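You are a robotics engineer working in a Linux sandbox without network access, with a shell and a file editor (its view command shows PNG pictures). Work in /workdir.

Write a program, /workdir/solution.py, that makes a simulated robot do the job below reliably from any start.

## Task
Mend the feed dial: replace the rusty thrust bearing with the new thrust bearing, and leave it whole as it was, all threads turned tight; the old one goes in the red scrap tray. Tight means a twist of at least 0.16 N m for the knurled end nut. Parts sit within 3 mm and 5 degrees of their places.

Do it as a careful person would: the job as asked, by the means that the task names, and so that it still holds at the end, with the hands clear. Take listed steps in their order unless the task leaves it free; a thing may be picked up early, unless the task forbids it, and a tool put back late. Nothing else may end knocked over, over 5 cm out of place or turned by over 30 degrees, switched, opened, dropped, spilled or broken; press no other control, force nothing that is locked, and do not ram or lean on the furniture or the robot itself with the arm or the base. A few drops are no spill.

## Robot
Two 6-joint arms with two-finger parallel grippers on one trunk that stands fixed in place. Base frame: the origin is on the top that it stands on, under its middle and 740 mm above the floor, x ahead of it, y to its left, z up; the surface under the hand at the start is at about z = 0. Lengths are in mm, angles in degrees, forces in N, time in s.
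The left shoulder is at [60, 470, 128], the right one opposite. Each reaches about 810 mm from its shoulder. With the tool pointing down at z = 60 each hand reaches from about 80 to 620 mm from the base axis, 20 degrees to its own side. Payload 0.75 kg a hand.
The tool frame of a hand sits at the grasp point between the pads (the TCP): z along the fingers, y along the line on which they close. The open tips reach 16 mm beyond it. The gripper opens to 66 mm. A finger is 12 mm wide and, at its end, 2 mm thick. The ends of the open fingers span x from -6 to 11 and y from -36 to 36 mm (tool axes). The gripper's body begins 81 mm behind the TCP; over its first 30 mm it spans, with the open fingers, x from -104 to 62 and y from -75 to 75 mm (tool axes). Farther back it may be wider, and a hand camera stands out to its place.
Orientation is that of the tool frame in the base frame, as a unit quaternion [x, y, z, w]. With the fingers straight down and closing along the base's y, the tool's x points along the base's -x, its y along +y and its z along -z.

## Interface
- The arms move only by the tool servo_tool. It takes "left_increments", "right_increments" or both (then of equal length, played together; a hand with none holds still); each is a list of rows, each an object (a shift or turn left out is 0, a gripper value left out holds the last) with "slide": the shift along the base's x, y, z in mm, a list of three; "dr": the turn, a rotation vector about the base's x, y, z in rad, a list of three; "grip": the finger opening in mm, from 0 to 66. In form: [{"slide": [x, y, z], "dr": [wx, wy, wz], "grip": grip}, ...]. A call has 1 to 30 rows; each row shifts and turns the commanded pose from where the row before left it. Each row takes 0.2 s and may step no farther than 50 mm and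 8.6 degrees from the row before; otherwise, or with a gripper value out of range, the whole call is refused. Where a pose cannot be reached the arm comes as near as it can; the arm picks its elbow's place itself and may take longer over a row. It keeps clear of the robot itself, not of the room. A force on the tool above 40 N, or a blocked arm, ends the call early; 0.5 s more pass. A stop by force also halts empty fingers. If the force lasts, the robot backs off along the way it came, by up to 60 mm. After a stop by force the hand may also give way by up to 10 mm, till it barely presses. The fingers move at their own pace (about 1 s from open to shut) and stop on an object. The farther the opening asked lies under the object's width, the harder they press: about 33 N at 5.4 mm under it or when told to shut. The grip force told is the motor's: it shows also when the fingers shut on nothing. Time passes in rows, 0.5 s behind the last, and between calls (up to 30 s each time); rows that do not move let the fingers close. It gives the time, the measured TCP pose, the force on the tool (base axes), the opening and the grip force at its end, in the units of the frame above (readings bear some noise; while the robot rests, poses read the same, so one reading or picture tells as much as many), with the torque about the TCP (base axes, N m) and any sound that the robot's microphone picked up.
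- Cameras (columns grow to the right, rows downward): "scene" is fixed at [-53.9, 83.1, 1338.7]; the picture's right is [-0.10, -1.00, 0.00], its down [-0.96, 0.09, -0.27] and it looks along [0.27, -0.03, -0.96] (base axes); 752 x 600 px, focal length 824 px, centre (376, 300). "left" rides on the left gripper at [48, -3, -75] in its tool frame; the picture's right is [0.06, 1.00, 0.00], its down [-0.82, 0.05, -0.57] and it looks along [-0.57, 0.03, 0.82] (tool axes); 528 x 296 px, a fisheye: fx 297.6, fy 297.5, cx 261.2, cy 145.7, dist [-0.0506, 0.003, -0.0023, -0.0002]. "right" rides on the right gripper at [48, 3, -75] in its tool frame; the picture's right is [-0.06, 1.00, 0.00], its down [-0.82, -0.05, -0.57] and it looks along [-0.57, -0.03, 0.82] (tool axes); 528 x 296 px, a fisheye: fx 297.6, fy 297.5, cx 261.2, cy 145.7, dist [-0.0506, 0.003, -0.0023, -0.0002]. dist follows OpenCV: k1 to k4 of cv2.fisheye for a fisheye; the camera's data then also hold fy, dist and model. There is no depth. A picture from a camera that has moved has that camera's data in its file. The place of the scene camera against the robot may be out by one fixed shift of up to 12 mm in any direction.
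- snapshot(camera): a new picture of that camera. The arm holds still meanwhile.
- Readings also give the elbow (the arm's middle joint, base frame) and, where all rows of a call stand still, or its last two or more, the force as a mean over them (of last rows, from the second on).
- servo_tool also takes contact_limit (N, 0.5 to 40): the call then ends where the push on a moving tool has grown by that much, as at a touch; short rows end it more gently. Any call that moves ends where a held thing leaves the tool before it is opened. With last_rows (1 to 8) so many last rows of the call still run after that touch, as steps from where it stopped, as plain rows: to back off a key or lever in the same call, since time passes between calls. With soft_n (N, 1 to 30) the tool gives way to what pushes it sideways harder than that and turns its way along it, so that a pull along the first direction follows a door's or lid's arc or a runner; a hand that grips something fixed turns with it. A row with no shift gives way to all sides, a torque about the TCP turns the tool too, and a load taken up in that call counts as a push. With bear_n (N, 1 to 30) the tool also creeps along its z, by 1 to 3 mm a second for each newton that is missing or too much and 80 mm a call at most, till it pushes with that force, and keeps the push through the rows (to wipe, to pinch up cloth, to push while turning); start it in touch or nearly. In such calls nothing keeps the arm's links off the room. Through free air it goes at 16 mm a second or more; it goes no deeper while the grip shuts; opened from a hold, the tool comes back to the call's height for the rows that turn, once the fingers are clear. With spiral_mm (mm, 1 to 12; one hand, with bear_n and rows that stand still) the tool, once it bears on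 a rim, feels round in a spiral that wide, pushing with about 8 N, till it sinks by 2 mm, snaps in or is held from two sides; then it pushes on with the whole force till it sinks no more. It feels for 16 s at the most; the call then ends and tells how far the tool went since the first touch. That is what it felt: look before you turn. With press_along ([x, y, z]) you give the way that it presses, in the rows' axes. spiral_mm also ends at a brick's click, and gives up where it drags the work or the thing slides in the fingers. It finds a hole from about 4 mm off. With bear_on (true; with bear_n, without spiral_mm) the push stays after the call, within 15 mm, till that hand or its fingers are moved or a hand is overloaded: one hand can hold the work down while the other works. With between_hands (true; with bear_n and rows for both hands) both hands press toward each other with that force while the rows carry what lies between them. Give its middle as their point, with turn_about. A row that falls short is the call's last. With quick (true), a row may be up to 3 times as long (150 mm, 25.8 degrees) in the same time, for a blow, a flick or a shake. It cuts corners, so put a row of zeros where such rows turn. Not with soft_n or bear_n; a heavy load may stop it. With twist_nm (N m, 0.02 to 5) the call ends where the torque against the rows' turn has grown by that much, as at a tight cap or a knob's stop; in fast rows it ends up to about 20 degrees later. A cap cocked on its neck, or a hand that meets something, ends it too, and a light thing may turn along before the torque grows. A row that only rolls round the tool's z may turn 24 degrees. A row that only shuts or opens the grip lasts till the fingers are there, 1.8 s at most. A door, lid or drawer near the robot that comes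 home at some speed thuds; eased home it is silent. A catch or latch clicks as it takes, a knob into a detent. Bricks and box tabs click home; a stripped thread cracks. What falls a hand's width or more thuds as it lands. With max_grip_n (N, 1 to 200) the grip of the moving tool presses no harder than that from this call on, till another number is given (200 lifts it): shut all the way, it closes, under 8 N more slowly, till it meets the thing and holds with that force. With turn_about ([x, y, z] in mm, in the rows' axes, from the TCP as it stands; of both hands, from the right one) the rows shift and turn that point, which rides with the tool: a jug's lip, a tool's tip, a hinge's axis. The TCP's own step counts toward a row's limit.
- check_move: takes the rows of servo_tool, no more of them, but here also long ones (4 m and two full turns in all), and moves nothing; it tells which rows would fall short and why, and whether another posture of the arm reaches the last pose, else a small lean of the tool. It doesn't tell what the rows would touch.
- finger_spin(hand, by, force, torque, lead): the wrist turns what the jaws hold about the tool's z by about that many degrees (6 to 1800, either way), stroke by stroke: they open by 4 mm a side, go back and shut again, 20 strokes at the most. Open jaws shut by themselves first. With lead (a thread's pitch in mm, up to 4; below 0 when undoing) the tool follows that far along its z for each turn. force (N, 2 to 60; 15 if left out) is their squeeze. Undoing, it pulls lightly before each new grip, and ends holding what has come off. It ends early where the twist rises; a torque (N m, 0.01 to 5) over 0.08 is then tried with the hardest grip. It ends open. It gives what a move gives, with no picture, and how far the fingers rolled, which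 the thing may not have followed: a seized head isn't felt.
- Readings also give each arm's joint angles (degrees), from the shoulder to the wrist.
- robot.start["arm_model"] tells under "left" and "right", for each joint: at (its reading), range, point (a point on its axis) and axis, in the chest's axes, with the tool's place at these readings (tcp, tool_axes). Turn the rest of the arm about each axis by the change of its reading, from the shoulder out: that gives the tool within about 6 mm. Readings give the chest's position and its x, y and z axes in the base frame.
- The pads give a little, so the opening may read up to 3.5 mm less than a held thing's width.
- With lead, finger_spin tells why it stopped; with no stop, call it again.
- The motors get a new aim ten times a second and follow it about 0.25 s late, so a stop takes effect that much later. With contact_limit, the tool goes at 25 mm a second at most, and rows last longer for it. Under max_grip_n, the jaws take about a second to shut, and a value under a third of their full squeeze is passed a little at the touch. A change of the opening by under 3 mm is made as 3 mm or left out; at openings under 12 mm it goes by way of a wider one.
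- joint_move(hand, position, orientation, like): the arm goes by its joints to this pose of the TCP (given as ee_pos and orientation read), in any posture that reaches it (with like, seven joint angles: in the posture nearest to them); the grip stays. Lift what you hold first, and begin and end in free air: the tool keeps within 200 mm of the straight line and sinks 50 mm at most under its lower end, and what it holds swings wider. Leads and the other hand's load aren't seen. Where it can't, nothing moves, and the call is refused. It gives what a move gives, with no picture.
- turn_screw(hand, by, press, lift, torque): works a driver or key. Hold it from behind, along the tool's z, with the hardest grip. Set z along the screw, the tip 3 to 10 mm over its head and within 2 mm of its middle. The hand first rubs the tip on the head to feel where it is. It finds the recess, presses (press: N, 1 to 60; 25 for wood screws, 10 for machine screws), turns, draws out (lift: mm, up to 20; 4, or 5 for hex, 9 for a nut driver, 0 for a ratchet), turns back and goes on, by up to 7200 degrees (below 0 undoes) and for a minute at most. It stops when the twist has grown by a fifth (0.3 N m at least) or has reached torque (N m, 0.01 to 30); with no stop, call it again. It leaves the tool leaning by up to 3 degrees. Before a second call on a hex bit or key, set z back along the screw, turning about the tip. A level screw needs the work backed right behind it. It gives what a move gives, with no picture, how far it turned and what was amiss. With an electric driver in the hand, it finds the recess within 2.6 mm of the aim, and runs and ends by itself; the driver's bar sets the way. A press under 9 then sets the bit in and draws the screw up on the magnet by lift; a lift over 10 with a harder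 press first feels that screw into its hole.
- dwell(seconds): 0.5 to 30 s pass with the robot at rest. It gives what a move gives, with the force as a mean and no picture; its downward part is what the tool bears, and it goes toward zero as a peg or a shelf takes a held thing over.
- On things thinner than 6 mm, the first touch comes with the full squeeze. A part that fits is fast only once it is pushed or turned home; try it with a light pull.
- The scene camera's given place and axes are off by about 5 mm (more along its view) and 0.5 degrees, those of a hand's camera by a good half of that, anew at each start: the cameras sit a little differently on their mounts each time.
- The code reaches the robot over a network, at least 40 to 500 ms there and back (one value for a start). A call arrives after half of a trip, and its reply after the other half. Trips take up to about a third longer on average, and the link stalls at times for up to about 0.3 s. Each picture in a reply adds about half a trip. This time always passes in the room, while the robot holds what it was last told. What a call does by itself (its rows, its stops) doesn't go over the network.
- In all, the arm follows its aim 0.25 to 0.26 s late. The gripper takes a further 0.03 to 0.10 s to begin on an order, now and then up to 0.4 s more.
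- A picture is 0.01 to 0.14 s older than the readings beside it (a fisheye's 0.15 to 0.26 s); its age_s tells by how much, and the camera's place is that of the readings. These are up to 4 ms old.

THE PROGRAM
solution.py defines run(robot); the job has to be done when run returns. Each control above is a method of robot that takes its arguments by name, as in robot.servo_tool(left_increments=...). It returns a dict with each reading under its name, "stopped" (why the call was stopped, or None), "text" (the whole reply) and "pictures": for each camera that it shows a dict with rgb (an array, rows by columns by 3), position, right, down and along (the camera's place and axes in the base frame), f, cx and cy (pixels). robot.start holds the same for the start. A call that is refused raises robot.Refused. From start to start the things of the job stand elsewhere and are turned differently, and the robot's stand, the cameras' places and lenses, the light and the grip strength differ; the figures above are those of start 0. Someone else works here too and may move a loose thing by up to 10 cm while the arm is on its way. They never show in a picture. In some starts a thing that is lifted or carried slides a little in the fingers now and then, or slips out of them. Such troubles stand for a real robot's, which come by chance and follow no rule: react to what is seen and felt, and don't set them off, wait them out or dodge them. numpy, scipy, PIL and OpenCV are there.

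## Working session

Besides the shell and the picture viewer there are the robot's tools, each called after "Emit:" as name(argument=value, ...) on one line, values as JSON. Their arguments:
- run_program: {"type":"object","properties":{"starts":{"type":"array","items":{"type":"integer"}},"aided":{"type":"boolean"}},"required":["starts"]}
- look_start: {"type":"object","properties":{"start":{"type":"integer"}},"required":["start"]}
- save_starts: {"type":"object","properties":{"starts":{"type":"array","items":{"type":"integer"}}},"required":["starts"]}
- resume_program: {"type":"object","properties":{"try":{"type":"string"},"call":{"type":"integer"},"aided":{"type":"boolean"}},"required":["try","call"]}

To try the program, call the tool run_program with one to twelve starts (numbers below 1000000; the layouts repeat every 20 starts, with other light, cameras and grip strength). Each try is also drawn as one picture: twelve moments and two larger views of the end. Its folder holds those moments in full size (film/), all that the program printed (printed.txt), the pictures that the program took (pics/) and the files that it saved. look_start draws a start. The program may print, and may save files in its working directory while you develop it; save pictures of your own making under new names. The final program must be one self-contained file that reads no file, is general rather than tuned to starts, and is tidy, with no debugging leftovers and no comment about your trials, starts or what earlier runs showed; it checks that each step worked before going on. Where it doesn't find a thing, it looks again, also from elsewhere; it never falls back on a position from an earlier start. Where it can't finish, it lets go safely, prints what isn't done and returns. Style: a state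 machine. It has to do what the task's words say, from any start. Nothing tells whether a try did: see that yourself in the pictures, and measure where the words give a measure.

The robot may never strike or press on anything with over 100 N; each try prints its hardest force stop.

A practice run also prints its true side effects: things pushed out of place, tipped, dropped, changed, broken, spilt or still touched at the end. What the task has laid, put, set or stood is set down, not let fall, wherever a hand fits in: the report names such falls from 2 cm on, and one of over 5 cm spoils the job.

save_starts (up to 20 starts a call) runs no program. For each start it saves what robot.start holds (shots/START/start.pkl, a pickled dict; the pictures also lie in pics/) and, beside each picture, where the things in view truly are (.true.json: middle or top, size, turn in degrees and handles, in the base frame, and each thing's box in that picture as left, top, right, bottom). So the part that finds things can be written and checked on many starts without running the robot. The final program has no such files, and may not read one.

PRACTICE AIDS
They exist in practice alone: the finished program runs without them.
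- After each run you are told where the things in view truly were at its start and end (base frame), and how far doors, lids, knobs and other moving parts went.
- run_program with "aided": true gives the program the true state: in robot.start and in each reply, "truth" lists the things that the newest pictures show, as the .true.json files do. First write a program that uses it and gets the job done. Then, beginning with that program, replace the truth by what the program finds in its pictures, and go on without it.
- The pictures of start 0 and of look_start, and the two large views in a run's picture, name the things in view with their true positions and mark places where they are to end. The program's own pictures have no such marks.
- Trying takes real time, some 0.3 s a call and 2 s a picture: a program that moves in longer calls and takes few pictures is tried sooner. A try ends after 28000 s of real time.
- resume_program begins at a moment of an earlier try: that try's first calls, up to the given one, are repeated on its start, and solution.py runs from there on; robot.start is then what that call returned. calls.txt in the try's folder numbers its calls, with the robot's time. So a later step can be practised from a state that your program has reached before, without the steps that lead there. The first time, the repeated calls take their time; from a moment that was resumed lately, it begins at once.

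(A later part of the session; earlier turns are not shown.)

```bash
cd /workdir && cat src/50_chain* src/55_belief* src/60_arm*
```

```text
# ---------------------------------------------------------------------------
# The arms: kinematics, and where a hand truly is
# ---------------------------------------------------------------------------
DOWN = np.diag([-1.0, 1.0, -1.0])
JOINTS = [0, 1, 3, 4, 5, 6]


def hand_pose(place, yaw, lean=(0, 0, 0)):
    """Fingers down, the camera looking toward `yaw`, then leant by a rotation vector."""
    return frame(place, rotation(lean) @ rotation(EZ * np.radians(yaw)) @ DOWN)


def yaw_and_lean(pose):
    axis = np.cross(-EZ, pose[:3, 2])
    lean = unit(axis) * np.arctan2(norm(axis), -pose[2, 2])
    return yaw_of(rotation(-lean) @ pose[:3, :3] @ DOWN), lean


class Chain:
    """The six joints of one arm."""

    def __init__(self, model, chest):
        self.rest = np.radians(model["at"])[JOINTS]
        self.limits = np.radians(model["range"])[JOINTS]
        self.points = carry(chest, model["point"])[JOINTS]
        self.axes = unit(np.array(model["axis"])[JOINTS] @ chest[:3, :3].T)
        self.tool = chest @ frame(model["tcp"], Rotation.from_matrix(np.transpose(model["tool_axes"])).as_matrix())
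        self.shoulder = self.points[1]
        self.length = norm(self.points[2] - self.points[1]) + norm(self.points[4] - self.points[2])
        self.hand_length = norm(self.tool[:3, 3] - self.points[4])

    def forward(self, angles):
        """The tool's pose, and each joint's point and axis."""
        link, points, axes = np.eye(4), [], []
        for point, axis, turn in zip(self.points, self.axes, angles - self.rest):
            points.append(carry(link, point))
            axes.append(link[:3, :3] @ axis)
            link = link @ frame(point, rotation(axis * turn)) @ frame(-point)
        return link @ self.tool, np.array(points), np.array(axes)

    def jacobian(self, angles):
        tool, points, axes = self.forward(angles)
        return np.vstack([np.cross(axes, tool[:3, 3] - points).T, axes.T])

    def weight_torques(self, angles):
        """The torque (N m) that the arm's own weight puts on each joint, roughly."""
        tool, points, axes = self.forward(angles)
        masses = [(1, (points[1] + points[2]) / 2), (2, (points[2] + points[4]) / 2),
                  (5, points[4] + 60 * tool[:3, 2] - 15 * tool[:3, 0])]
        return 0.01 * sum((np.cross(axes, place - points) @ -EZ) * (np.arange(6) <= last) for last, place in masses)

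    def heading(self, place):
        return np.degrees(np.arctan2(place[1] - self.shoulder[1], place[0] - self.shoulder[0]))

    def unwound(self, yaw, place):
        """The same yaw as the wrist meets it, within half a turn of the arm's heading."""
        return self.heading(place) + wrap(yaw - self.heading(place))

    def slack(self, pose):
        """How many mm the arm is short of being stretched."""
        return self.length - norm(pose[:3, 3] - self.hand_length * pose[:3, 2] - self.shoulder)

    def solve(self, pose, angles=None):
        """Joint angles for a pose, elbow up; as near as possible where it is out of reach."""
        if angles is None:
            heading = np.radians(self.heading(pose[:3, 3]))
            roll = np.radians(wrap(yaw_and_lean(pose)[0] - np.degrees(heading)))
            sense = np.sign(self.axes[0, 2])
            angles = np.array([sense * heading, 0.4, 1.2, 0.0, 1.6, -sense * roll])
        scale = np.array([1, 1, 1, 300, 300, 300])
        for _ in range(25):
            miss = scale * gap(pose, self.forward(angles)[0])
            if norm(miss) < 0.01:
                break
            slopes = scale[:, None] * self.jacobian(angles)
            step = np.linalg.solve(slopes.T @ slopes + 30 * np.eye(6), slopes.T @ miss)
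            angles = angles + step / max(1.0, 2.5 * abs(step).max())
            angles[2] = max(angles[2], 0.03)
        return angles

    def reaches(self, pose, spare=8.0):
        if self.slack(pose) < spare:
            return False
        angles = self.solve(pose)
        margins = np.minimum(angles - self.limits[:, 0], self.limits[:, 1] - angles)
        return bool(np.all(margins > np.radians([5, 0.25 * spare, 0, 5, 0.25 * spare, 8])))




Sight = namedtuple("Sight", "pose share count picture slopes doubt weight information")


class Belief:
    """One Kalman filter for where the hands, the scene camera and the dial truly are.

    An arm's state: six joint offsets, the give of each joint under weight, a shift of
    its foot, and a small twist of the fingers against the wrist.
    """

    SPANS = {"left": slice(0, 21), "right": slice(21, 42), "scene": slice(42, 48), "dial": slice(48, 51)}

    def __init__(self):
        arm = np.r_[np.radians([1, 1.2, 1.5, 3, 3, 3, 0, 0.15, 0.2, 0.5, 0.5, 0]), 5, 5, 4,
                    0.5, 0.4, 0.5, np.radians([0.25, 0.25, 0.25])]
        drift = np.r_[np.radians([0.02, 0.02, 0.02, 0.05, 0.05, 0.05]), np.zeros(6), 0.2, 0.2, 0.2, np.zeros(6)]
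        self.state = np.zeros(51)
        self.doubt = np.diag(np.r_[arm, arm, 8, 8, 10, np.radians([0.5, 0.5, 0.5]), 20, 20, np.radians(10)] ** 2)
        self.drift = np.diag(np.r_[drift, drift, np.zeros(9)] ** 2)

    def __getitem__(self, name):
        return self.state[self.SPANS[name]]

    def placed(self, name, slopes):
        """Slopes against one span of the state, as slopes against all of it."""
        full = np.zeros((6, len(self.state)))
        full[:, self.SPANS[name]] = slopes
        return full

    @property
    def dial(self):
        x, y, yaw = self["dial"]
        return upright((x, y, 0), np.degrees(yaw))

    def sight(self, picture, shape, guess, own, screens=(), on_dial=False):
        """Fit a shape near a guess; `own` is the doubt of the thing's pose itself."""
        carried = lever(guess[:3, 3] - picture.pose[:3, 3])
        slopes = -carried @ picture.slopes + on_dial * self.placed("dial", np.eye(6)[:, [0, 1, 5]])
        doubt = slopes @ self.doubt @ slopes.T + own + carried @ spread(0.3, 0.12) @ carried.T
        fit = seek_shape(picture, shape, guess, doubt, screens)
        weight = np.linalg.solve(doubt, gap(fit.pose, guess))
        return Sight(nudged(guess, own @ weight), fit.share, fit.count, picture, slopes, doubt, weight, fit.information)

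    def learn(self, sight):
        """Take in what a sight tells, and correct its picture's pose."""
        cross = self.doubt @ sight.slopes.T
        change = cross @ sight.weight
        noise = np.linalg.inv(0.5 * sight.information + 1e-6 * np.eye(6))
        self.state = self.state + change
        self.doubt = self.doubt - cross @ np.linalg.solve(sight.doubt + noise, cross.T) + self.drift
        sight.picture.pose = nudged(sight.picture.pose, sight.picture.slopes @ change)

    def scene_picture(self, data):
        picture = Picture(data)
        picture.pose, picture.slopes = nudged(picture.told, self["scene"]), self.placed("scene", np.eye(6))
        return picture


class Setback(Exception):
    """A step has not worked; the job goes on from what is known of the parts."""


class Arm:
    """One arm with its hand and camera. All poses given to it and by it are true poses."""

    CRUISE = 205.0
    FRICTION = np.radians([0.06, 0.65, 0.25, 0.1, 0.15, 0.08])

    def __init__(self, robot, side, belief):
        self.robot, self.side, self.belief = robot, side, belief
        start = robot.start
        chest = frame(start["chest position"], Rotation.from_matrix(np.transpose(start["chest axes"])).as_matrix())
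        self.chain = Chain(start["arm_model"][side], chest)
        self.sense = np.zeros(6)  # which way each joint has last turned
        self.aim = None  # the z axis of the commanded pose, while it is known
        self.load = None
        self.calibrated = False
        self.outward = np.sign(self.chain.shoulder[1])
        self.take(start)
        picture = Picture(start["pictures"][side])
        self.told_mount = self.mount = inverse(self.read) @ picture.told
        self.find_mount(picture)

    # -- where the hand is --------------------------------------------------
    def take(self, reply):
        side = self.side
        self.read = frame(reply[f"{side}_ee_pos"], Rotation.from_quat(reply[f"{side}_orientation"]).as_matrix())
        self.angles = self.chain.solve(self.read, np.radians(reply[f"{side}_joint angles"])[JOINTS])
        self.width = reply[f"{side}_width"]
        self.push = reply[f"{side}_force"][2]
        self.stop = reply.get("stopped") or ""

    def bend(self, angles):
        errors = self.belief[self.side]
        return errors[:6] + errors[6:12] * self.chain.weight_torques(angles)

    @property
    def pose(self):
        errors = self.belief[self.side]
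        wrist = self.chain.forward(self.angles + self.bend(self.angles))[0]
        return shifted(wrist, errors[12:15]) @ nudged(np.eye(4), errors[15:])

    @property
    def yaw(self):
        return yaw_and_lean(self.pose)[0]

    def winding(self, pose):
        """How far the wrist is rolled from its middle at a pose, anticlockwise from above."""
        return wrap(yaw_and_lean(pose)[0] - self.chain.heading(pose[:3, 3]))

    def wrist_for(self, pose):
        errors = self.belief[self.side]
        return shifted(pose @ inverse(nudged(np.eye(4), errors[15:])), -errors[12:15])

    def reaches(self, pose, spare=6.0):
        return self.chain.reaches(self.wrist_for(pose), spare)

    def underside(self, pose, width):
        """Points under the hand and the forearm at a pose."""
        joints = self.chain.forward(self.chain.solve(self.wrist_for(pose)))[1]
        return np.vstack([carry(pose, hand_underside(width)), np.linspace(joints[2], joints[4], 40) - 40 * EZ])

    def drawn_in(self, pose, spare=18):
        """The pose, drawn toward the shoulder as far as it takes to reach it."""
        inward = unit((self.chain.shoulder - pose[:3, 3]) * (1, 1, 0))
        for _ in range(200):
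            if self.chain.slack(self.wrist_for(pose)) >= spare:
                break
            pose = shifted(pose, 2 * inward)
        return pose

    # -- the camera ---------------------------------------------------------
    def find_mount(self, picture):
        """Find how the camera sits on the hand from where it sees the open fingers."""
        picture.pose = self.told_mount
        fit = seek_shape(picture, finger_edges(self.width), frame((1.5, 0, 0)), spread(2.2, 0.25))
        self.mount = inverse(fit.pose) @ self.told_mount

    def look(self):
        """A picture with the fingers and their load blanked out; the load is measured first."""
        picture = Picture(self.robot.snapshot(camera=self.side)["pictures"][self.side])
        self.angles = self.chain.solve(picture.told @ inverse(self.told_mount), self.angles)
        tool, jacobian = self.pose, self.chain.jacobian(self.angles + self.bend(self.angles))
        slopes = np.hstack([jacobian, jacobian * self.chain.weight_torques(self.angles),
                            np.eye(6)[:, :3], np.kron(np.eye(2), tool[:3, :3])])
        picture.pose = tool @ self.mount
        picture.slopes = self.belief.placed(self.side, lever(picture.pose[:3, 3] - tool[:3, 3]) @ slopes)
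        for hull in finger_hulls(self.width):
            picture.hide(carry(tool, hull))
        if self.load:
            self.measure_load(picture)
        return picture

    def measure_load(self, picture):
        """The load is taken to sit much as it was gripped, unless it has clearly slid."""
        part, tool = self.load, self.pose
        axes = np.kron(np.eye(2), tool[:3, :3])
        firm, slid = (seek_shape(picture, part.shape, tool @ part.gripped, axes @ doubt @ axes.T)
                      for doubt in (spread((0.8, 0.4, 0.4), (0.2, 0.25, 2)), spread((3, 0.5, 3), (1, 6, 3))))
        if slid.share > max(firm.share + 0.14, 0.4):
            part.in_hand = part.gripped = inverse(tool) @ slid.pose
        elif firm.share > 0.4:
            part.in_hand = inverse(tool) @ firm.pose
        for x, y, radius, foot, top in part.shape.solids:
            rim = (x, y, 0) + (radius + 1) * circle(10)
            picture.hide(carry(tool @ part.in_hand, np.vstack([rim + foot * EZ, rim + top * EZ])))

    # -- moving -------------------------------------------------------------
    def play(self, rows, **settings):
        """Run rows; False if the robot ended them early."""
        for first in range(0, len(rows), 30):
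            batch = rows[first:first + 30]
            reply = self.robot.servo_tool(**{f"{self.side}_increments": batch}, **settings)
            self.take(reply)
            if self.stop:
                self.sense, self.aim = np.zeros(6), self.read[:3, 2]
            elif "out of reach" in reply["text"]:
                self.aim = None
            elif self.aim is not None:
                for row in batch:
                    self.aim = rotation(row.get("dr", np.zeros(3))) @ self.aim
            if self.load and not self.load.fills(self.width):
                part, self.load = self.load, None
                part.where = Where.LOST
                raise Setback(f"the {part.name} has slipped out of the fingers")
            if self.stop:
                return False
        return True

    def path(self, goals, step):
        """Joint readings along straight lines through the goals."""
        path, pose = [self.angles], self.pose
        for goal in goals:
            ends = []
            for end in (pose, goal):
                yaw, lean = yaw_and_lean(end)
                ends.append(np.r_[end[:3, 3], self.chain.unwound(yaw, end[:3, 3]), lean])
            way = ends[1] - ends[0]
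            count = int(np.ceil(max(1, norm(way[:3]) / step, (abs(way[3]) + np.degrees(norm(way[4:]))) / 7.5)))
            for at in np.linspace(*ends, count + 1)[1:]:
                angles = self.chain.solve(self.wrist_for(hand_pose(at[:3], at[3], at[4:])), path[-1])
                path.append(angles - self.bend(angles - self.bend(angles)))
            pose = goal

    def rows(self, path):
        """Rows along a path; where a joint turns back, they first take up its friction."""
        rows, lead, pose = [], np.zeros(6), self.chain.forward(path[0])[0]
        for before, after in zip(path, path[1:]):
            sense = np.where(abs(after - before) > np.radians(0.06), np.sign(after - before), self.sense)
            lead, self.sense = lead + (sense - self.sense) * self.FRICTION, sense
            twist = gap(self.chain.forward(after + lead)[0], pose)
            count = int(np.ceil(max(1, norm(twist[:3]) / 48, np.degrees(norm(twist[3:])) / 8.4)))
            rows += [{"slide": (twist[:3] / count).tolist(), "dr": (twist[3:] / count).tolist()}] * count
            pose = nudged(pose, twist)
        return rows

    def move(self, *goals, step=30, **settings):
        return self.play(self.rows(self.path(goals, step)), **settings)

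    def over(self, pose, height=CRUISE):
        return self.drawn_in(shifted(pose, EZ * max(0, height - pose[2, 3])))

    def travel(self, goal):
        """Go to a pose by way of a height that clears the dial."""
        if not (self.move(self.over(self.pose), self.over(goal)) and self.move(self.drawn_in(goal, 8), step=20)):
            raise Setback(f"the {self.side} arm was stopped on its way")

    def rest(self):
        place = np.array([230, 430 * self.outward, 320])
        if norm(self.pose[:3, 3] - place) > 50:
            self.travel(hand_pose(place, -40 * self.outward))

    def settle(self, goal, within=0.6, tries=6):
        """Correct what the soft joints fall short by."""
        for _ in range(tries):
            miss = gap(goal, self.pose)
            if max(norm(miss[:2]), abs(miss[2]) / 2, 0.7 * np.degrees(norm(miss[3:]))) < within:
                return True
            if not self.move(nudged(self.pose, 0.4 * miss), nudged(self.pose, 0.8 * miss)) or abs(self.push) > 20:
                break
        return False

    def creep(self, goal, stride, play=0.0):
        """Go straight up or down in short calls; False where something bars the way.

        Sideways errors within `play` are left alone, so as not to fight a guide.
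        """
        way = np.sign(goal[2, 3] - self.pose[2, 3])
        for _ in range(40):
            miss = gap(goal, self.pose)
            if way * miss[2] < 1.0:
                return True
            miss[:2] *= max(0.0, 1 - play / max(norm(miss[:2]), 1e-6))
            miss[2] = np.clip(miss[2], -stride, stride)
            miss[3:] *= 0.5
            if not self.move(nudged(self.pose, miss), step=4) or not -19 < self.push < 13:
                break
        return False

    def rise(self, height, stride=20):
        """Go straight up to a height; False where the hand is held back."""
        way = height - self.pose[2, 3]
        return way < 0 or self.creep(self.drawn_in(shifted(self.pose, way * EZ), 8), stride, play=0.5)

    def feel_for_hole(self):
        """Circle on a rim till the load drops over it, and follow it down."""
        self.play([{}] * 3, bear_n=5, spiral_mm=3)
        self.sense = np.zeros(6)

    def relax(self, push=0.0):
        """Ease off till the hand presses down with about this force."""
        self.play([{"slide": [0, 0, float(np.clip(0.22 * (self.push - push), -12, 12))]}])
        self.sense[1:3] = 0

    def grip(self, width):
        self.play([{"grip": float(np.clip(width, 0, 66))}])

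    def seize(self, part, pose):
        """Shut the fingers on a part that stands at a pose."""
        self.grip(0)
        if not part.fills(self.width):
            self.grip(part.opening)
            raise Setback(f"the fingers did not close on the {part.name}")
        part.in_hand = part.gripped = inverse(self.pose) @ pose
        part.in_hand[1, 3] = 0
        self.load, part.where = part, Where.HAND

    @property
    def foot(self):
        """The height of the load's underside."""
        return (self.pose @ self.load.in_hand)[2, 3]

    def release(self, where):
        """Let the load go where it stands, and tell its pose."""
        part, self.load = self.load, None
        pose, part.where = self.pose @ part.in_hand, where
        if self.push > 8:
            self.relax(3)
        self.grip(min(part.opening, self.width + 11))
        return upright(pose[:3, 3], yaw_of(pose))

    def fix_aim(self):
        """Set the command to the reading, so that its z axis is known. The hand sags by it."""
        if self.aim is None:
            self.take(self.robot.joint_move(hand=self.side, position=self.read[:3, 3].tolist(),
                                            orientation=Rotation.from_matrix(self.read[:3, :3]).as_quat().tolist()))
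            self.sense, self.aim = np.zeros(6), self.read[:3, 2]

    def roll(self, degrees, step, **settings):
        """Turn the last joint alone, clockwise as seen from above."""
        axis = self.read[:3, 2] if self.aim is None else self.aim
        count = max(1, int(np.ceil(abs(degrees) / step)))
        self.sense = np.zeros(6)
        return self.play([{"dr": (axis * np.radians(degrees / count)).tolist()}] * count, **settings)
```

```bash
cd /workdir && cat src/70_table* src/75_bench*
```

```text
# ---------------------------------------------------------------------------
# The table: where it is bare, how high things stand on it, and the tray
# ---------------------------------------------------------------------------
class Table:
    MIDDLE = np.array([320.0, 0.0])
    CELL = 4.0
    POST = Shape(solids=[(0, 0, 45, 0, 60), (0, 0, 32, 0, 600)])

    def __init__(self):
        self.places = self.MIDDLE + square_grid(440, self.CELL)
        self.free = np.zeros(self.places.shape[:2], bool)

    def within(self, middle, radius):
        return norm(self.places - middle[:2], axis=2) <= radius

    def inside(self, pose, half_sides):
        return np.all(abs((self.places - pose[:2, 3]) @ pose[:2, :2]) <= half_sides, axis=2)

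    def bare(self, picture):
        """The cells in which a picture shows the table's green, and all that it shows."""
        colours, shown = picture.top_view(self.places, 0.0)
        redness = tint(colours)[..., 0]
        green = shown & (redness < -0.06) & (colours.sum(2) > 120)
        if green.sum() < 100:
            return np.zeros_like(shown), shown
        usual = np.median(colours[green & (redness < np.percentile(redness[green], 10) + 0.07)], axis=0)
        like = (norm(tint(colours) - tint(usual), axis=2) < 0.08) & (colours.sum(2) > 0.35 * usual.sum())
        return shown & like, shown

    def add(self, picture):
        bare = self.bare(picture)[0].astype(np.uint8)
        self.free |= cv2.morphologyEx(cv2.medianBlur(bare, 3), cv2.MORPH_OPEN, np.ones((3, 3))) > 0

    def clearance(self, blocked):
        return self.CELL * cv2.distanceTransform((~blocked).astype(np.uint8), cv2.DIST_L2, 5)

    def relief(self, things):
        """Heights from (cells, height) of known things; all else may rise steeply from its rim."""
        known, heights = self.free.copy(), np.zeros(self.free.shape, np.float32)
        for cells, height in things:
            known |= cells
            heights = np.maximum(heights, cells * np.float32(height))
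        return np.maximum(heights, np.minimum(2.75 * self.clearance(known), 270))

    def columns(self, shape, pose):
        return [(self.within(np.array([x, y]), radius + 2), top) for x, y, radius, _, top in shape.at(pose).solids]

    def crowding(self, heights):
        """A measure of how near some points come to the things on the table."""
        layers = []
        for margin, weight in ((4, 10.0), (12, 1.0), (24, 0.1)):
            size = 2 * int(margin / self.CELL) + 1
            kernel = cv2.getStructuringElement(cv2.MORPH_ELLIPSE, (size, size))
            layers.append((cv2.dilate(heights + np.float32(margin) * (heights > 0), kernel), weight))

        def measure(points):
            columns, rows = np.clip(np.rint((points[:, :2] - self.places[0, 0]) / self.CELL),
                                    0, len(heights) - 1).astype(int).T
            return sum(weight * np.sum(points[:, 2] < layer[rows, columns]) for layer, weight in layers)
        return measure


def find_tray(picture):
    """The pose of a red rectangle of the tray's size, or None."""
    cell = 2.0
    places = Table.MIDDLE + square_grid(440, cell)
    colours, shown = picture.top_view(places, 0.7 * TRAY_RIM)
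    red = cv2.morphologyEx((is_red(colours) & shown).astype(np.uint8), cv2.MORPH_OPEN, np.ones((3, 3)))
    for contour in cv2.findContours(red, cv2.RETR_EXTERNAL, cv2.CHAIN_APPROX_SIMPLE)[0]:
        middle, sides, yaw = cv2.minAreaRect(contour)
        if np.all(abs(cell * np.sort(sides)[::-1] - TRAY_SIDES) < 18):
            return upright((*(places[0, 0] + cell * np.array(middle)), 0), yaw + 90 * (sides[0] < sides[1]))
    return None


# ---------------------------------------------------------------------------
# The bench: finding the things on it, and choosing where the hands go
# ---------------------------------------------------------------------------
class Bench:
    GOOD = 0.5

    def __init__(self, robot):
        self.robot, self.belief, self.table = robot, Belief(), Table()
        self.arms = [Arm(robot, side, self.belief) for side in ("left", "right")]
        self.old = Part("rusty bearing", BEARING, Finish.RUST, 70, (2.5, 9.5))
        self.new = Part("new bearing", BEARING, Finish.STEEL, 70, (2.5, 9.5))
        self.drum = Part("drum", DRUM, Finish.STEEL, 82, (2.5, 14), keeps_yaw=True)
        self.ring = Part("lock ring", RING, Finish.BLACK, 104, (2.5, 9.5), keeps_yaw=True)
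        self.crank = Part("crank", CRANK, Finish.STEEL, 116, (2.5, 11), keeps_yaw=True)
        self.nut = Part("end nut", NUT, Finish.BRASS, 135, (0.8, 13))
        self.parts = [self.old, self.new, self.drum, self.ring, self.crank, self.nut]
        self.new.where = Where.LOST
        self.tray = None

    def at(self, *places):
        return [part for part in self.parts if part.where in places]

    @property
    def stack(self):
        return self.at(Where.SPINDLE)

    @property
    def lost(self):
        return self.at(Where.LOST)

    def pose_of(self, part):
        return self.belief.dial @ part.on_dial if part.where is Where.SPINDLE else part.on_table

    # -- looking ------------------------------------------------------------
    def overviews(self):
        """Pictures of the whole table, from one place after another."""
        for arm in self.arms:
            arm.rest()
        yield self.belief.scene_picture(self.robot.snapshot(camera="scene")["pictures"]["scene"])
        for arm in sorted(self.arms, key=lambda arm: not arm.calibrated):
            for x, y, yaw in ((150, 190, 35), (170, 330, 10), (300, 300, 100), (150, 120, 0)):
                arm.travel(hand_pose((x, y * arm.outward, 320), -yaw * arm.outward))
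                yield arm.look()
            arm.rest()

    def use(self, arm):
        """Clear the way for an arm, and make sure that its errors are known."""
        for other in self.arms:
            if other is not arm:
                other.rest()
        if not arm.calibrated:
            self.calibrate(arm)
        return arm

    def dial_view(self, arm, turn, back=70):
        """A hand pose from which the dial is in view, some degrees off the arm's heading."""
        middle = self.belief.dial[:3, 3]
        yaw = arm.chain.heading(middle) + turn
        place = arm.drawn_in(hand_pose(carry(upright(middle, yaw), (-back, 0, arm.CRUISE + 5)), yaw))[:3, 3]
        facing = np.degrees(np.arctan2(middle[1] - place[1], middle[0] - place[0]))
        return arm.drawn_in(hand_pose(place, facing + np.clip(wrap(yaw - facing), -20, 20)))

    def dial_views(self, arm):
        """Pictures of the dial, from one place after another."""
        for turn, back in ((10, 85), (-55, 75), (80, 65), (-20, 110), (45, 110), (10, 50)):
            arm.travel(self.dial_view(arm, turn, back))
            yield arm.look()

    def calibrate(self, arm):
        seen = 0
        for picture in self.dial_views(arm):
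            seen += self.sight_dial(picture, whole=True, sweep=180)
            if seen == 3:
                arm.calibrated = True
                return
        raise Setback(f"the {arm.side} camera does not make out the dial")

    def dial_shape(self):
        return sum((part.shape.at(part.on_dial) for part in self.stack if part.round), BASE)

    def screens(self, parts):
        return [(part.shape, self.pose_of(part)) for part in parts]

    def sight_dial(self, picture, whole=False, sweep=20):
        """Learn from the dial in a hand's picture, and measure the crank if it is on."""
        shape = self.dial_shape() if whole else BASE
        screens = self.screens(part for part in self.stack if not (whole and part.round))
        sight = self.belief.sight(picture, shape, self.belief.dial, spread(0.02, 0.01), screens, on_dial=True)
        if sight.share < self.GOOD or sight.count < 40:
            return False
        self.belief.learn(sight)
        self.table.add(picture)
        if self.crank in self.stack:
            self.sight_on_dial(picture, self.crank, sweep=sweep)
        return True

    def sight_part(self, picture, part, guess, shifts, sweep, screens=(), on_dial=False):
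        """The best sight of a part near a guess, over a sweep of yaws; None if there is no good one."""
        doubt = spread(shifts, (0.25, 0.25, 0.01 if part.round else 5))
        sight = max((self.belief.sight(picture, part.shape, guess @ upright((0, 0, 0), turn), doubt, screens, on_dial)
                     for turn in ((0,) if part.round else range(-sweep, sweep + 1, 10))),
                    key=lambda sight: sight.share * min(sight.count, 60))
        return sight if sight.share > self.GOOD and sight.count > 20 else None

    def sight_on_dial(self, picture, part, rise=0.0, sweep=20):
        """Measure the yaw of a part on the spindle, and its height if that may be off by `rise`."""
        dial = self.belief.dial
        screens = [(BASE, dial)] + self.screens(other for other in self.stack if other is not part)
        sight = self.sight_part(picture, part, dial @ part.on_dial, (0.4, 0.4, rise + 0.2), sweep, screens, True)
        if sight:
            self.belief.learn(sight)
            seen = inverse(dial) @ sight.pose
            part.on_dial = upright((seen if rise else part.on_dial)[2, 3] * EZ, yaw_of(seen))
            if part.seated and part is not self.nut:
                part.on_dial[2, 3] = part.seat[2, 3]
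        return sight is not None

    def sight_on_table(self, picture, part, off):
        sight = self.sight_part(picture, part, part.on_table, (off, off, 0.2), 10)
        if sight:
            self.belief.learn(sight)
            part.on_table = upright((*sight.pose[:2, 3], part.on_table[2, 3]), yaw_of(sight.pose))
        return sight is not None

    def sight_tray(self, picture):
        sight = self.belief.sight(picture, TRAY, self.tray, spread((8, 8, 0.2), (0.2, 0.2, 4)))
        seen = sight.share > 0.6 and sight.count > 40
        self.tray = upright((*sight.pose[:2, 3], 0), yaw_of(sight.pose)) if seen else None
        return seen

    # -- finding ------------------------------------------------------------
    def find_dial(self, picture):
        shape, doubt = self.dial_shape(), spread((4, 4, 0.01), (0.01, 0.01, 8))
        guesses = likely_poses(picture, shape, Table.MIDDLE, 330, range(-90, 90, 12))
        best = max((self.belief.sight(picture, shape, guess, doubt) for guess in guesses), key=lambda s: s.share)
        if best.share < 0.62:
            return False
        self.belief["dial"][:] = (*best.pose[:2, 3], np.radians(yaw_of(best.pose)))
        self.belief.learn(self.belief.sight(picture, shape, self.belief.dial, spread(0.02, 0.01), on_dial=True))
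        self.table.add(picture)
        return True

    def find_on_spindle(self, arm, part):
        """Look whether a lost part that belongs on top of the stack is there."""
        top = max((below.seat[2, 3] + below.height for below in self.stack), default=FLANGE)
        if abs(part.seat[2, 3] - top) > 1:
            return
        for picture in islice(self.dial_views(self.use(arm)), 3):
            self.sight_dial(picture)
            for level in (top, top + THREAD_LENGTH if part is self.nut else SHOULDER):
                part.on_dial = upright(level * EZ, yaw_of(part.seat))
                if self.sight_on_dial(picture, part, 2.0, sweep=180):
                    part.where = Where.SPINDLE
                    return

    def in_tray(self, pose):
        return self.tray is not None and np.all(abs((inverse(self.tray) @ pose)[:2, 3]) < TRAY_SIDES / 2 - 12)

    def find_on_table(self, picture, part):
        """Look all over the table and the tray for a lost part."""
        table, yaws = self.table, (0,) if part.round else range(0, 360, 10)
        taken = [self.belief.dial] + [other.on_table for other in self.at(Where.TABLE, Where.TRAY)]
        bare, shown = table.bare(picture)
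        sights = []
        for guess in likely_poses(picture, part.shape, table.MIDDLE, 380, yaws, 12):
            around = shown & table.within(guess[:3, 3], part.span + 30) & ~table.within(guess[:3, 3], part.span + 8)
            if self.in_tray(guess):
                guess = shifted(guess, TRAY_FLOOR * EZ)
            elif (bare & around).sum() < 0.4 * max(around.sum(), 10):
                continue
            if min(norm(guess[:2, 3] - pose[:2, 3]) for pose in taken) > 20:
                sight = self.sight_part(picture, part, guess, (3, 3, 0.2), 0)
                if sight and part.has_its_finish(picture, sight.pose):
                    sights.append(sight)
        if sights:
            pose = max(sights, key=lambda sight: sight.share).pose
            part.on_table = upright((*pose[:2, 3], TRAY_FLOOR * self.in_tray(pose)), yaw_of(pose))
            part.where = Where.TRAY if part is self.old and self.in_tray(pose) else Where.TABLE

    # -- planning -----------------------------------------------------------
    def relief(self, target=None):
        """The heights on the table, leaving out what stands at the target itself."""
        table, dial = self.table, self.belief.dial
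        standing = [(dial, BASE), (np.eye(4), table.POST)]
        standing += [(self.pose_of(part), part.shape) for part in self.at(Where.SPINDLE, Where.TABLE)]
        things = [(table.inside(dial, (47, 62)), 18)]
        if self.tray is not None:
            whole = table.inside(self.tray, TRAY_SIDES / 2 + 4)
            things += [(whole, TRAY_FLOOR), (whole & ~table.inside(self.tray, TRAY_SIDES / 2 - 8), TRAY_RIM)]
        for pose, shape in standing:
            counts = target is None or norm(pose[:2, 3] - target[:2, 3]) > 10
            things += [(cells, height * counts) for cells, height in table.columns(shape, pose)]
        return table.relief(things)

    def awkwardness(self, arm, poses, width, target=None):
        """A cost for each of some hand poses; infinite where the arm does not reach it."""
        crowding = self.table.crowding(self.relief(target))
        return np.array([crowding(arm.underside(pose, width)) + abs(arm.winding(pose)) / 90 + 0.3 * lean_of(pose)
                         + max(0.0, 20 - arm.chain.slack(arm.wrist_for(pose))) / 3
                         if arm.reaches(pose) else np.inf for pose in poses])

    def parking_places(self, part, arm, taker):
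        """Bare places where one arm can put a part down and the taker can fetch it."""
        places = self.table.places
        room = self.table.clearance(self.relief() > 0)
        from_dial = norm(places - self.belief.dial[:2, 3], axis=2)
        reach = {each: norm(places - each.chain.shoulder[:2], axis=2) for each in self.arms}
        shared = np.maximum(*reach.values()) < 590
        usable = (room > part.span + 18) & (from_dial > 120 + part.span) & (reach[arm] > 300) & (places[..., 0] > 90)
        usable &= np.maximum(reach[arm], reach[taker]) < 570
        cost = from_dial + 0.5 * np.maximum(reach[arm], reach[taker]) - 3 * np.minimum(room, part.span + 50)
        cost += 150 * (shared & (arm is taker))
        places = places.reshape(-1, 2)
        return places[best_apart(np.where(usable, -cost, -np.inf).ravel(), places, 5, 30)]
```

```bash
cd /workdir && cat src/80_job*
```

```text
# ---------------------------------------------------------------------------
# The job, as a state machine
# ---------------------------------------------------------------------------
class State(Enum):
    SURVEY = auto()
    CHOOSE = auto()
    SEARCH = auto()
    UNSCREW = auto()
    PULL_OFF = auto()
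    PICK_UP = auto()
    PARK = auto()
    SCRAP = auto()
    PUT_ON = auto()
    TIGHTEN = auto()
    INSPECT = auto()
    RECOVER = auto()
    GIVE_UP = auto()
    DONE = auto()


class Job:
    """Each state is the method of its name, which returns the next state or raises a Setback."""

    STROKE = 300.0
    TWIST = 0.22

    def __init__(self, robot):
        self.bench = Bench(robot)
        self.worker = self.arm = self.part = None
        self.tight = False
        self.visits = Counter()

    def run(self, state=State.SURVEY):
        while state is not State.DONE:
            try:
                state = self.enter(state)
            except (Setback, self.bench.robot.Refused) as trouble:
                print(f"{state.name}: {trouble}")
                state = {State.GIVE_UP: State.DONE, State.RECOVER: State.CHOOSE}.get(state, State.RECOVER)

    def enter(self, state):
        self.visits[state, self.part] += 1
        if self.visits[state, self.part] > (50 if state is State.CHOOSE else 10):
            return State.GIVE_UP
        return getattr(self, state.name.lower())()

    # -- deciding -----------------------------------------------------------
    def survey(self):
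        """Find the dial, and choose the arm that works on it."""
        bench = self.bench
        if not any(bench.find_dial(picture) for picture in bench.overviews()):
            raise Setback("the dial is not to be seen")
        top = bench.belief.dial @ bench.nut.seat @ bench.nut.grasp(0)
        self.worker = self.arm = bench.use(max(bench.arms, key=lambda arm: arm.chain.slack(top)))
        bench.crank.seat = bench.crank.on_dial.copy()
        return State.SEARCH

    def search(self):
        """Look for whatever is missing, from one place after another."""
        bench = self.bench
        for part in bench.lost:
            bench.find_on_spindle(self.worker, part)
        if not bench.lost and bench.tray is not None:
            return State.CHOOSE
        for picture in bench.overviews():
            bench.table.add(picture)
            bench.tray = next((tray for tray in (find_tray(picture), bench.tray) if tray is not None), None)
            for part in bench.lost:
                bench.find_on_table(picture, part)
            if not bench.lost and bench.tray is not None:
                return State.CHOOSE
        raise Setback("not found: " + ", ".join([part.name for part in bench.lost] + ["tray"] * (bench.tray is None)))

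    def choose(self):
        """The next step follows from where the parts are."""
        bench = self.bench
        if self.worker is None:
            return State.SURVEY
        if bench.tray is None or bench.lost:
            return State.SEARCH
        if self.arm.load:
            self.part = self.arm.load
            if self.part is not self.due() or self.arm is not self.taker(self.part):
                return State.PARK
            return State.SCRAP if self.part is bench.old else State.PUT_ON
        self.part = top = bench.stack[-1] if bench.stack else None
        if bench.old in bench.stack:
            return State.UNSCREW if top is bench.nut else State.PULL_OFF
        if top not in (None, bench.nut) and not top.seated and self.visits[State.PULL_OFF, top] < 4:
            return State.PULL_OFF
        if self.due():
            self.part = self.due()
            return State.PICK_UP
        return State.INSPECT if self.tight else State.TIGHTEN

    def due(self):
        """The part that is next to go to its final place, once the spindle is bare."""
        bench = self.bench
        if bench.old.where is not Where.TRAY:
            return None if bench.old in bench.stack else bench.old
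        return next((part for part in bench.parts[1:] if part not in bench.stack), None)

    def taker(self, part):
        """The arm that can bring a part to its final place."""
        bench = self.bench
        if part is not bench.old or bench.tray is None:
            return self.worker
        pose = bench.tray @ part.grasp(0)
        return max(bench.arms, key=lambda arm: min(arm.chain.slack(pose), 15 + (arm is self.worker)))

    def cheapest(self, options, costs):
        if not np.isfinite(costs).any():
            raise Setback(f"no way to handle the {self.part.name} is within reach")
        return options[int(np.argmin(costs))]

    def placing(self, places, yaws):
        """The pose for the load, among some places and yaws, that is the easiest to bring it to."""
        arm, part = self.arm, self.part
        poses = [upright(place, yaw) for place in places for yaw in yaws]
        hands = [pose @ inverse(part.in_hand) for pose in poses]
        costs = self.bench.awkwardness(arm, hands, part.opening, poses[0])
        return self.cheapest(poses, costs + np.arange(len(poses)) // len(yaws))

    def missing(self, where):
        self.part.where = Where.LOST
        return Setback(f"the {self.part.name} is not seen {where}")

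    # -- on the spindle -----------------------------------------------------
    def approach(self):
        """Bring the worker's open fingers round the top part of the stack."""
        bench, part = self.bench, self.part
        arm = self.arm = bench.use(self.worker)
        pose, grasps = bench.pose_of(part), part.grasps()
        grasp = self.cheapest(grasps, bench.awkwardness(arm, [pose @ each for each in grasps], part.opening, pose))
        arm.grip(part.opening)
        arm.travel(bench.dial_view(arm, arm.winding(pose @ grasp)))
        picture = arm.look()
        if not bench.sight_dial(picture):
            bench.calibrate(arm)
        elif not bench.sight_on_dial(picture, part, 1.5 * (part is bench.nut)):
            raise self.missing("on the spindle")
        goal = bench.pose_of(part) @ grasp
        above = shifted(goal, EZ * max(25, SPINDLE_TOP + 22 - goal[2, 3]))
        arm.travel(above)
        if part is bench.nut:
            arm.grip(2 * part.radius + 10)
            arm.fix_aim()
        arm.settle(above, 1.2)
        if not arm.creep(goal, 15):
            raise Setback(f"the fingers do not get round the {part.name}")
        if part is not bench.nut:
            arm.settle(goal)

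    def take_nut(self, winding):
        """Let go of the nut, wind the wrist back, measure the nut's height and grip it anew."""
        bench, arm, nut = self.bench, self.arm, self.bench.nut
        arm.grip(2 * nut.radius + 9)
        if norm(arm.pose[:2, 3] - bench.belief.dial[:2, 3]) > 8:
            raise Setback("the hand has slipped off the nut")
        arm.move(shifted(arm.pose, 4 * EZ))
        arm.roll(arm.winding(arm.pose) - winding, 24)
        bench.sight_on_dial(arm.look(), nut, 0.8)
        nut.on_dial = frame(nut.on_dial[:3, 3])
        arm.settle(bench.pose_of(nut) @ nut.grasp(arm.yaw - yaw_of(bench.belief.dial)), 0.9)
        arm.grip(0)
        if not nut.fills(arm.width):
            raise self.missing("between the fingers")

    def turn_nut(self, degrees, step, twist):
        """Turn the nut, pushing it lightly the way it goes; False where it resists."""
        arm, nut = self.arm, self.bench.nut
        before, yaw = arm.pose, arm.winding(arm.pose)
        whole = arm.roll(degrees, step, twist_nm=twist, bear_n=3, press_along=[0, 0, -int(np.sign(degrees))])
        rise = nut.on_dial[2, 3] - nut.seat[2, 3] + PITCH * (arm.winding(arm.pose) - yaw) / 360
        nut.on_dial = shifted(nut.seat, EZ * np.clip(rise, 0, THREAD_LENGTH))
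        return whole and nut.fills(arm.width) and norm(arm.pose[:2, 3] - before[:2, 3]) < 4

    def unscrew(self):
        """Turn the nut back under a light pull till it rises with the hand."""
        self.approach()
        bench, arm, nut = self.bench, self.arm, self.bench.nut
        jammed = self.tight = False
        for _ in range(16):
            self.take_nut(-self.STROKE / 2 + 25 * jammed)
            in_hand, height = inverse(arm.pose) @ bench.pose_of(nut), arm.pose[2, 3]
            if jammed:
                self.turn_nut(25, 8, self.TWIST)
            for share in (0.1, 0.45, 0.45):
                turned = self.turn_nut(-share * self.STROKE, 14, 1.0 if nut.seated else self.TWIST)
                if arm.pose[2, 3] > height + 5 and nut.fills(arm.width):
                    arm.seize(nut, arm.pose @ in_hand)
                    return self.lift_off()
                jammed = not turned and not nut.seated
                if not turned:
                    break
        raise Setback("the nut does not come off")

    def tighten(self):
        """Run the nut down; it is tight once it has twice withstood the twist, the second time slowly."""
        self.approach()
        arm, nut = self.arm, self.bench.nut
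        stops = 0
        for _ in range(16):
            self.take_nut(self.STROKE / 2)
            if stops and not nut.seated:
                print("The nut binds above its seat.")
                self.withdraw()
                return State.UNSCREW
            self.turn_nut(*((60, 3) if stops else (self.STROKE, 10)), self.TWIST)
            stops = stops + 1 if "torque" in arm.stop else 0
            if stops == 2:
                self.tight = True
                self.withdraw()
                return State.CHOOSE
        raise Setback("the nut does not get tight")

    def withdraw(self):
        """Open the fingers a little and draw them up clear of the stack."""
        arm, part = self.arm, self.part
        if part.fills(arm.width):
            arm.grip(arm.width + 10)
        if not arm.rise(max(SPINDLE_TOP, part.on_dial[2, 3] + part.height) + 23):
            raise Setback("the hand is caught on the dial")

    def lift_off(self):
        """Draw the load up the spindle till it is clear of it; if it sticks, put it back."""
        arm, part, start = self.arm, self.part, self.arm.pose
        if not arm.rise(start[2, 3] + SPINDLE_TOP + 8 - arm.foot, 12):
            arm.creep(start, 8, play=0.5)
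            arm.release(Where.SPINDLE)
            raise Setback(f"the {part.name} sticks on the spindle")
        return State.CHOOSE

    def pull_off(self):
        self.approach()
        self.arm.seize(self.part, self.bench.pose_of(self.part))
        return self.lift_off()

    def put_on(self):
        bench, arm, part = self.bench, self.arm, self.part
        seat = bench.belief.dial @ part.seat
        yaw = yaw_of(self.placing([seat[:3, 3]], [yaw_of(seat)] if part.keeps_yaw else range(0, 360, 15)))

        def hand_at(foot):
            return upright(bench.belief.dial[:3, 3] + foot * EZ, yaw) @ inverse(part.in_hand)

        seen = 0
        for side in (45, -45):
            hand = hand_at(SPINDLE_TOP)
            arm.travel(arm.over(shifted(hand, side * hand[:3, 1])))
            seen += bench.sight_dial(arm.look())
        if not seen:
            bench.calibrate(arm)
        arm.travel(hand_at(SPINDLE_TOP + 14))
        arm.settle(hand_at(SPINDLE_TOP + 10), 1.0)
        arm.look()
        arm.settle(hand_at(SPINDLE_TOP + 4), 0.4)
        level = seat[2, 3] + THREAD_LENGTH * (part is bench.nut)
        for foot, stride, play in ((SHOULDER + 4, 4, 0), (SHOULDER - 6, 4, 0.3), (0, 10, 0.6)):
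            foot = max(foot, level - 0.5)
            if arm.foot > foot + 1 and not arm.creep(hand_at(foot), stride, play) and arm.foot > level + 3:
                arm.feel_for_hole()
        if arm.foot > level + 3:
            raise Setback(f"the {part.name} does not go down the spindle")
        part.on_dial = upright(level * EZ, yaw_of(inverse(bench.belief.dial) @ arm.release(Where.SPINDLE)))
        self.withdraw()
        if not bench.sight_on_dial(arm.look(), part, 2.0):
            raise self.missing("on its seat")
        return State.CHOOSE

    # -- on the table -------------------------------------------------------
    def pick_up(self):
        bench, part = self.bench, self.part
        taker = self.taker(part)
        options, costs = [], []
        for arm in bench.arms:
            grasps = part.grasps((0, 10, -10, 20, -20))
            cost = bench.awkwardness(arm, [part.on_table @ grasp for grasp in grasps], part.opening, part.on_table)
            if part.keeps_yaw and arm is taker:
                seat = bench.belief.dial @ part.seat
                cost += bench.awkwardness(arm, [seat @ grasp for grasp in grasps], part.opening, seat)
            options += [(arm, grasp) for grasp in grasps]
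            costs += list(cost + 15 * (arm is not taker))
        arm, grasp = self.cheapest(options, costs)
        self.arm = bench.use(arm)
        arm.grip(part.opening)
        arm.travel(shifted(part.on_table @ grasp, 50 * EZ))
        for height, off in ((22, 6), (0, 2), (0, 1)):
            if not bench.sight_on_table(arm.look(), part, off):
                raise self.missing("where it was")
            goal = shifted(part.on_table @ grasp, height * EZ)
            if not arm.creep(goal, 15):
                raise Setback(f"the fingers do not get round the {part.name}")
            arm.settle(goal, 1.0)
        arm.seize(part, part.on_table)
        bench.table.free |= bench.table.within(part.on_table[:3, 3], part.span + 8)
        arm.move(arm.drawn_in(shifted(arm.pose, 30 * EZ), 8), step=10)
        return State.CHOOSE

    def set_down(self, pose, where):
        """Lower the load to a pose and let it go; the picture that shows it standing there."""
        bench, arm, part = self.bench, self.arm, self.part
        above = shifted(pose @ inverse(part.in_hand), 25 * EZ)
        arm.move(above, step=10)
        arm.settle(above, 2)
        arm.creep(pose @ inverse(part.in_hand), 8, play=2)
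        if arm.foot > pose[2, 3] + 5:
            bench.table.free &= ~bench.table.within(pose[:3, 3], 40)
            raise Setback(f"something is in the way under the {part.name}")
        left = arm.release(where)
        part.on_table = upright((*left[:2, 3], pose[2, 3]), yaw_of(left))
        arm.move(arm.drawn_in(shifted(arm.pose, 45 * EZ), 8), step=10)
        picture = arm.look()
        if not bench.sight_on_table(picture, part, 3):
            raise self.missing("where it was put")
        return picture

    def park(self):
        bench, arm, part = self.bench, self.arm, self.part
        places = [(*place, 0) for place in bench.parking_places(part, arm, self.taker(part))]
        if not places:
            raise Setback(f"there is no room for the {part.name}")
        pose = self.placing(places, range(0, 360, 20))
        arm.travel(shifted(pose @ inverse(part.in_hand), 60 * EZ))
        arm.look()
        self.set_down(pose, Where.TABLE)
        return State.CHOOSE

    def scrap(self):
        bench, arm, part = self.bench, self.arm, self.part
        pose = self.placing([(*bench.tray[:2, 3], TRAY_FLOOR)], range(0, 360, 15))
        arm.travel(shifted(pose @ inverse(part.in_hand), 60 * EZ))
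        if not bench.sight_tray(arm.look()):
            raise Setback("the tray is not where it was")
        picture = self.set_down(upright((*bench.tray[:2, 3], TRAY_FLOOR), yaw_of(pose)), Where.TRAY)
        ground = colours_round(picture, part.on_table, part.radius + 9)
        if is_red(ground).sum() <= len(ground) / 2:
            bench.tray = None
            raise self.missing("in the tray")
        return State.CHOOSE

    # -- ending -------------------------------------------------------------
    def inspect(self):
        """See that the stack stands whole with the nut on its seat, and draw the hands back."""
        bench = self.bench
        if not any(bench.sight_dial(picture, whole=True) and bench.sight_on_dial(picture, bench.nut, 1.5)
                   for picture in bench.dial_views(bench.use(self.worker))):
            raise self.missing("on the spindle")
        if not bench.nut.seated:
            self.tight = False
            return State.CHOOSE
        for arm in bench.arms:
            arm.rest()
        print("The feed dial has its new bearing, the nut is tight, and the old bearing is in the tray.")
        return State.DONE

    def recover(self):
        """Open empty fingers and rise clear of everything before the next try."""
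        for arm in self.bench.arms:
            if arm.pose[2, 3] < SPINDLE_TOP + 35:
                if not arm.load:
                    arm.grip(arm.width + 10)
                arm.rise(SPINDLE_TOP + 40)
        return State.CHOOSE

    def give_up(self):
        """Say what is left to do, put down what is held, and draw the hands back."""
        bench = self.bench
        undone = [f"the {part.name} is not on the spindle" for part in bench.parts[1:] if part not in bench.stack]
        undone += ["the rusty bearing is not in the tray"] * (bench.old.where is not Where.TRAY)
        print("Not done: " + "; ".join(undone + ["the nut is not known to be tight"] * (not self.tight)))
        self.recover()
        if self.arm and self.arm.load:
            self.part = self.arm.load
            self.park()
        for arm in bench.arms:
            arm.rest()
        return State.DONE


def run(robot):
    Job(robot).run()
```

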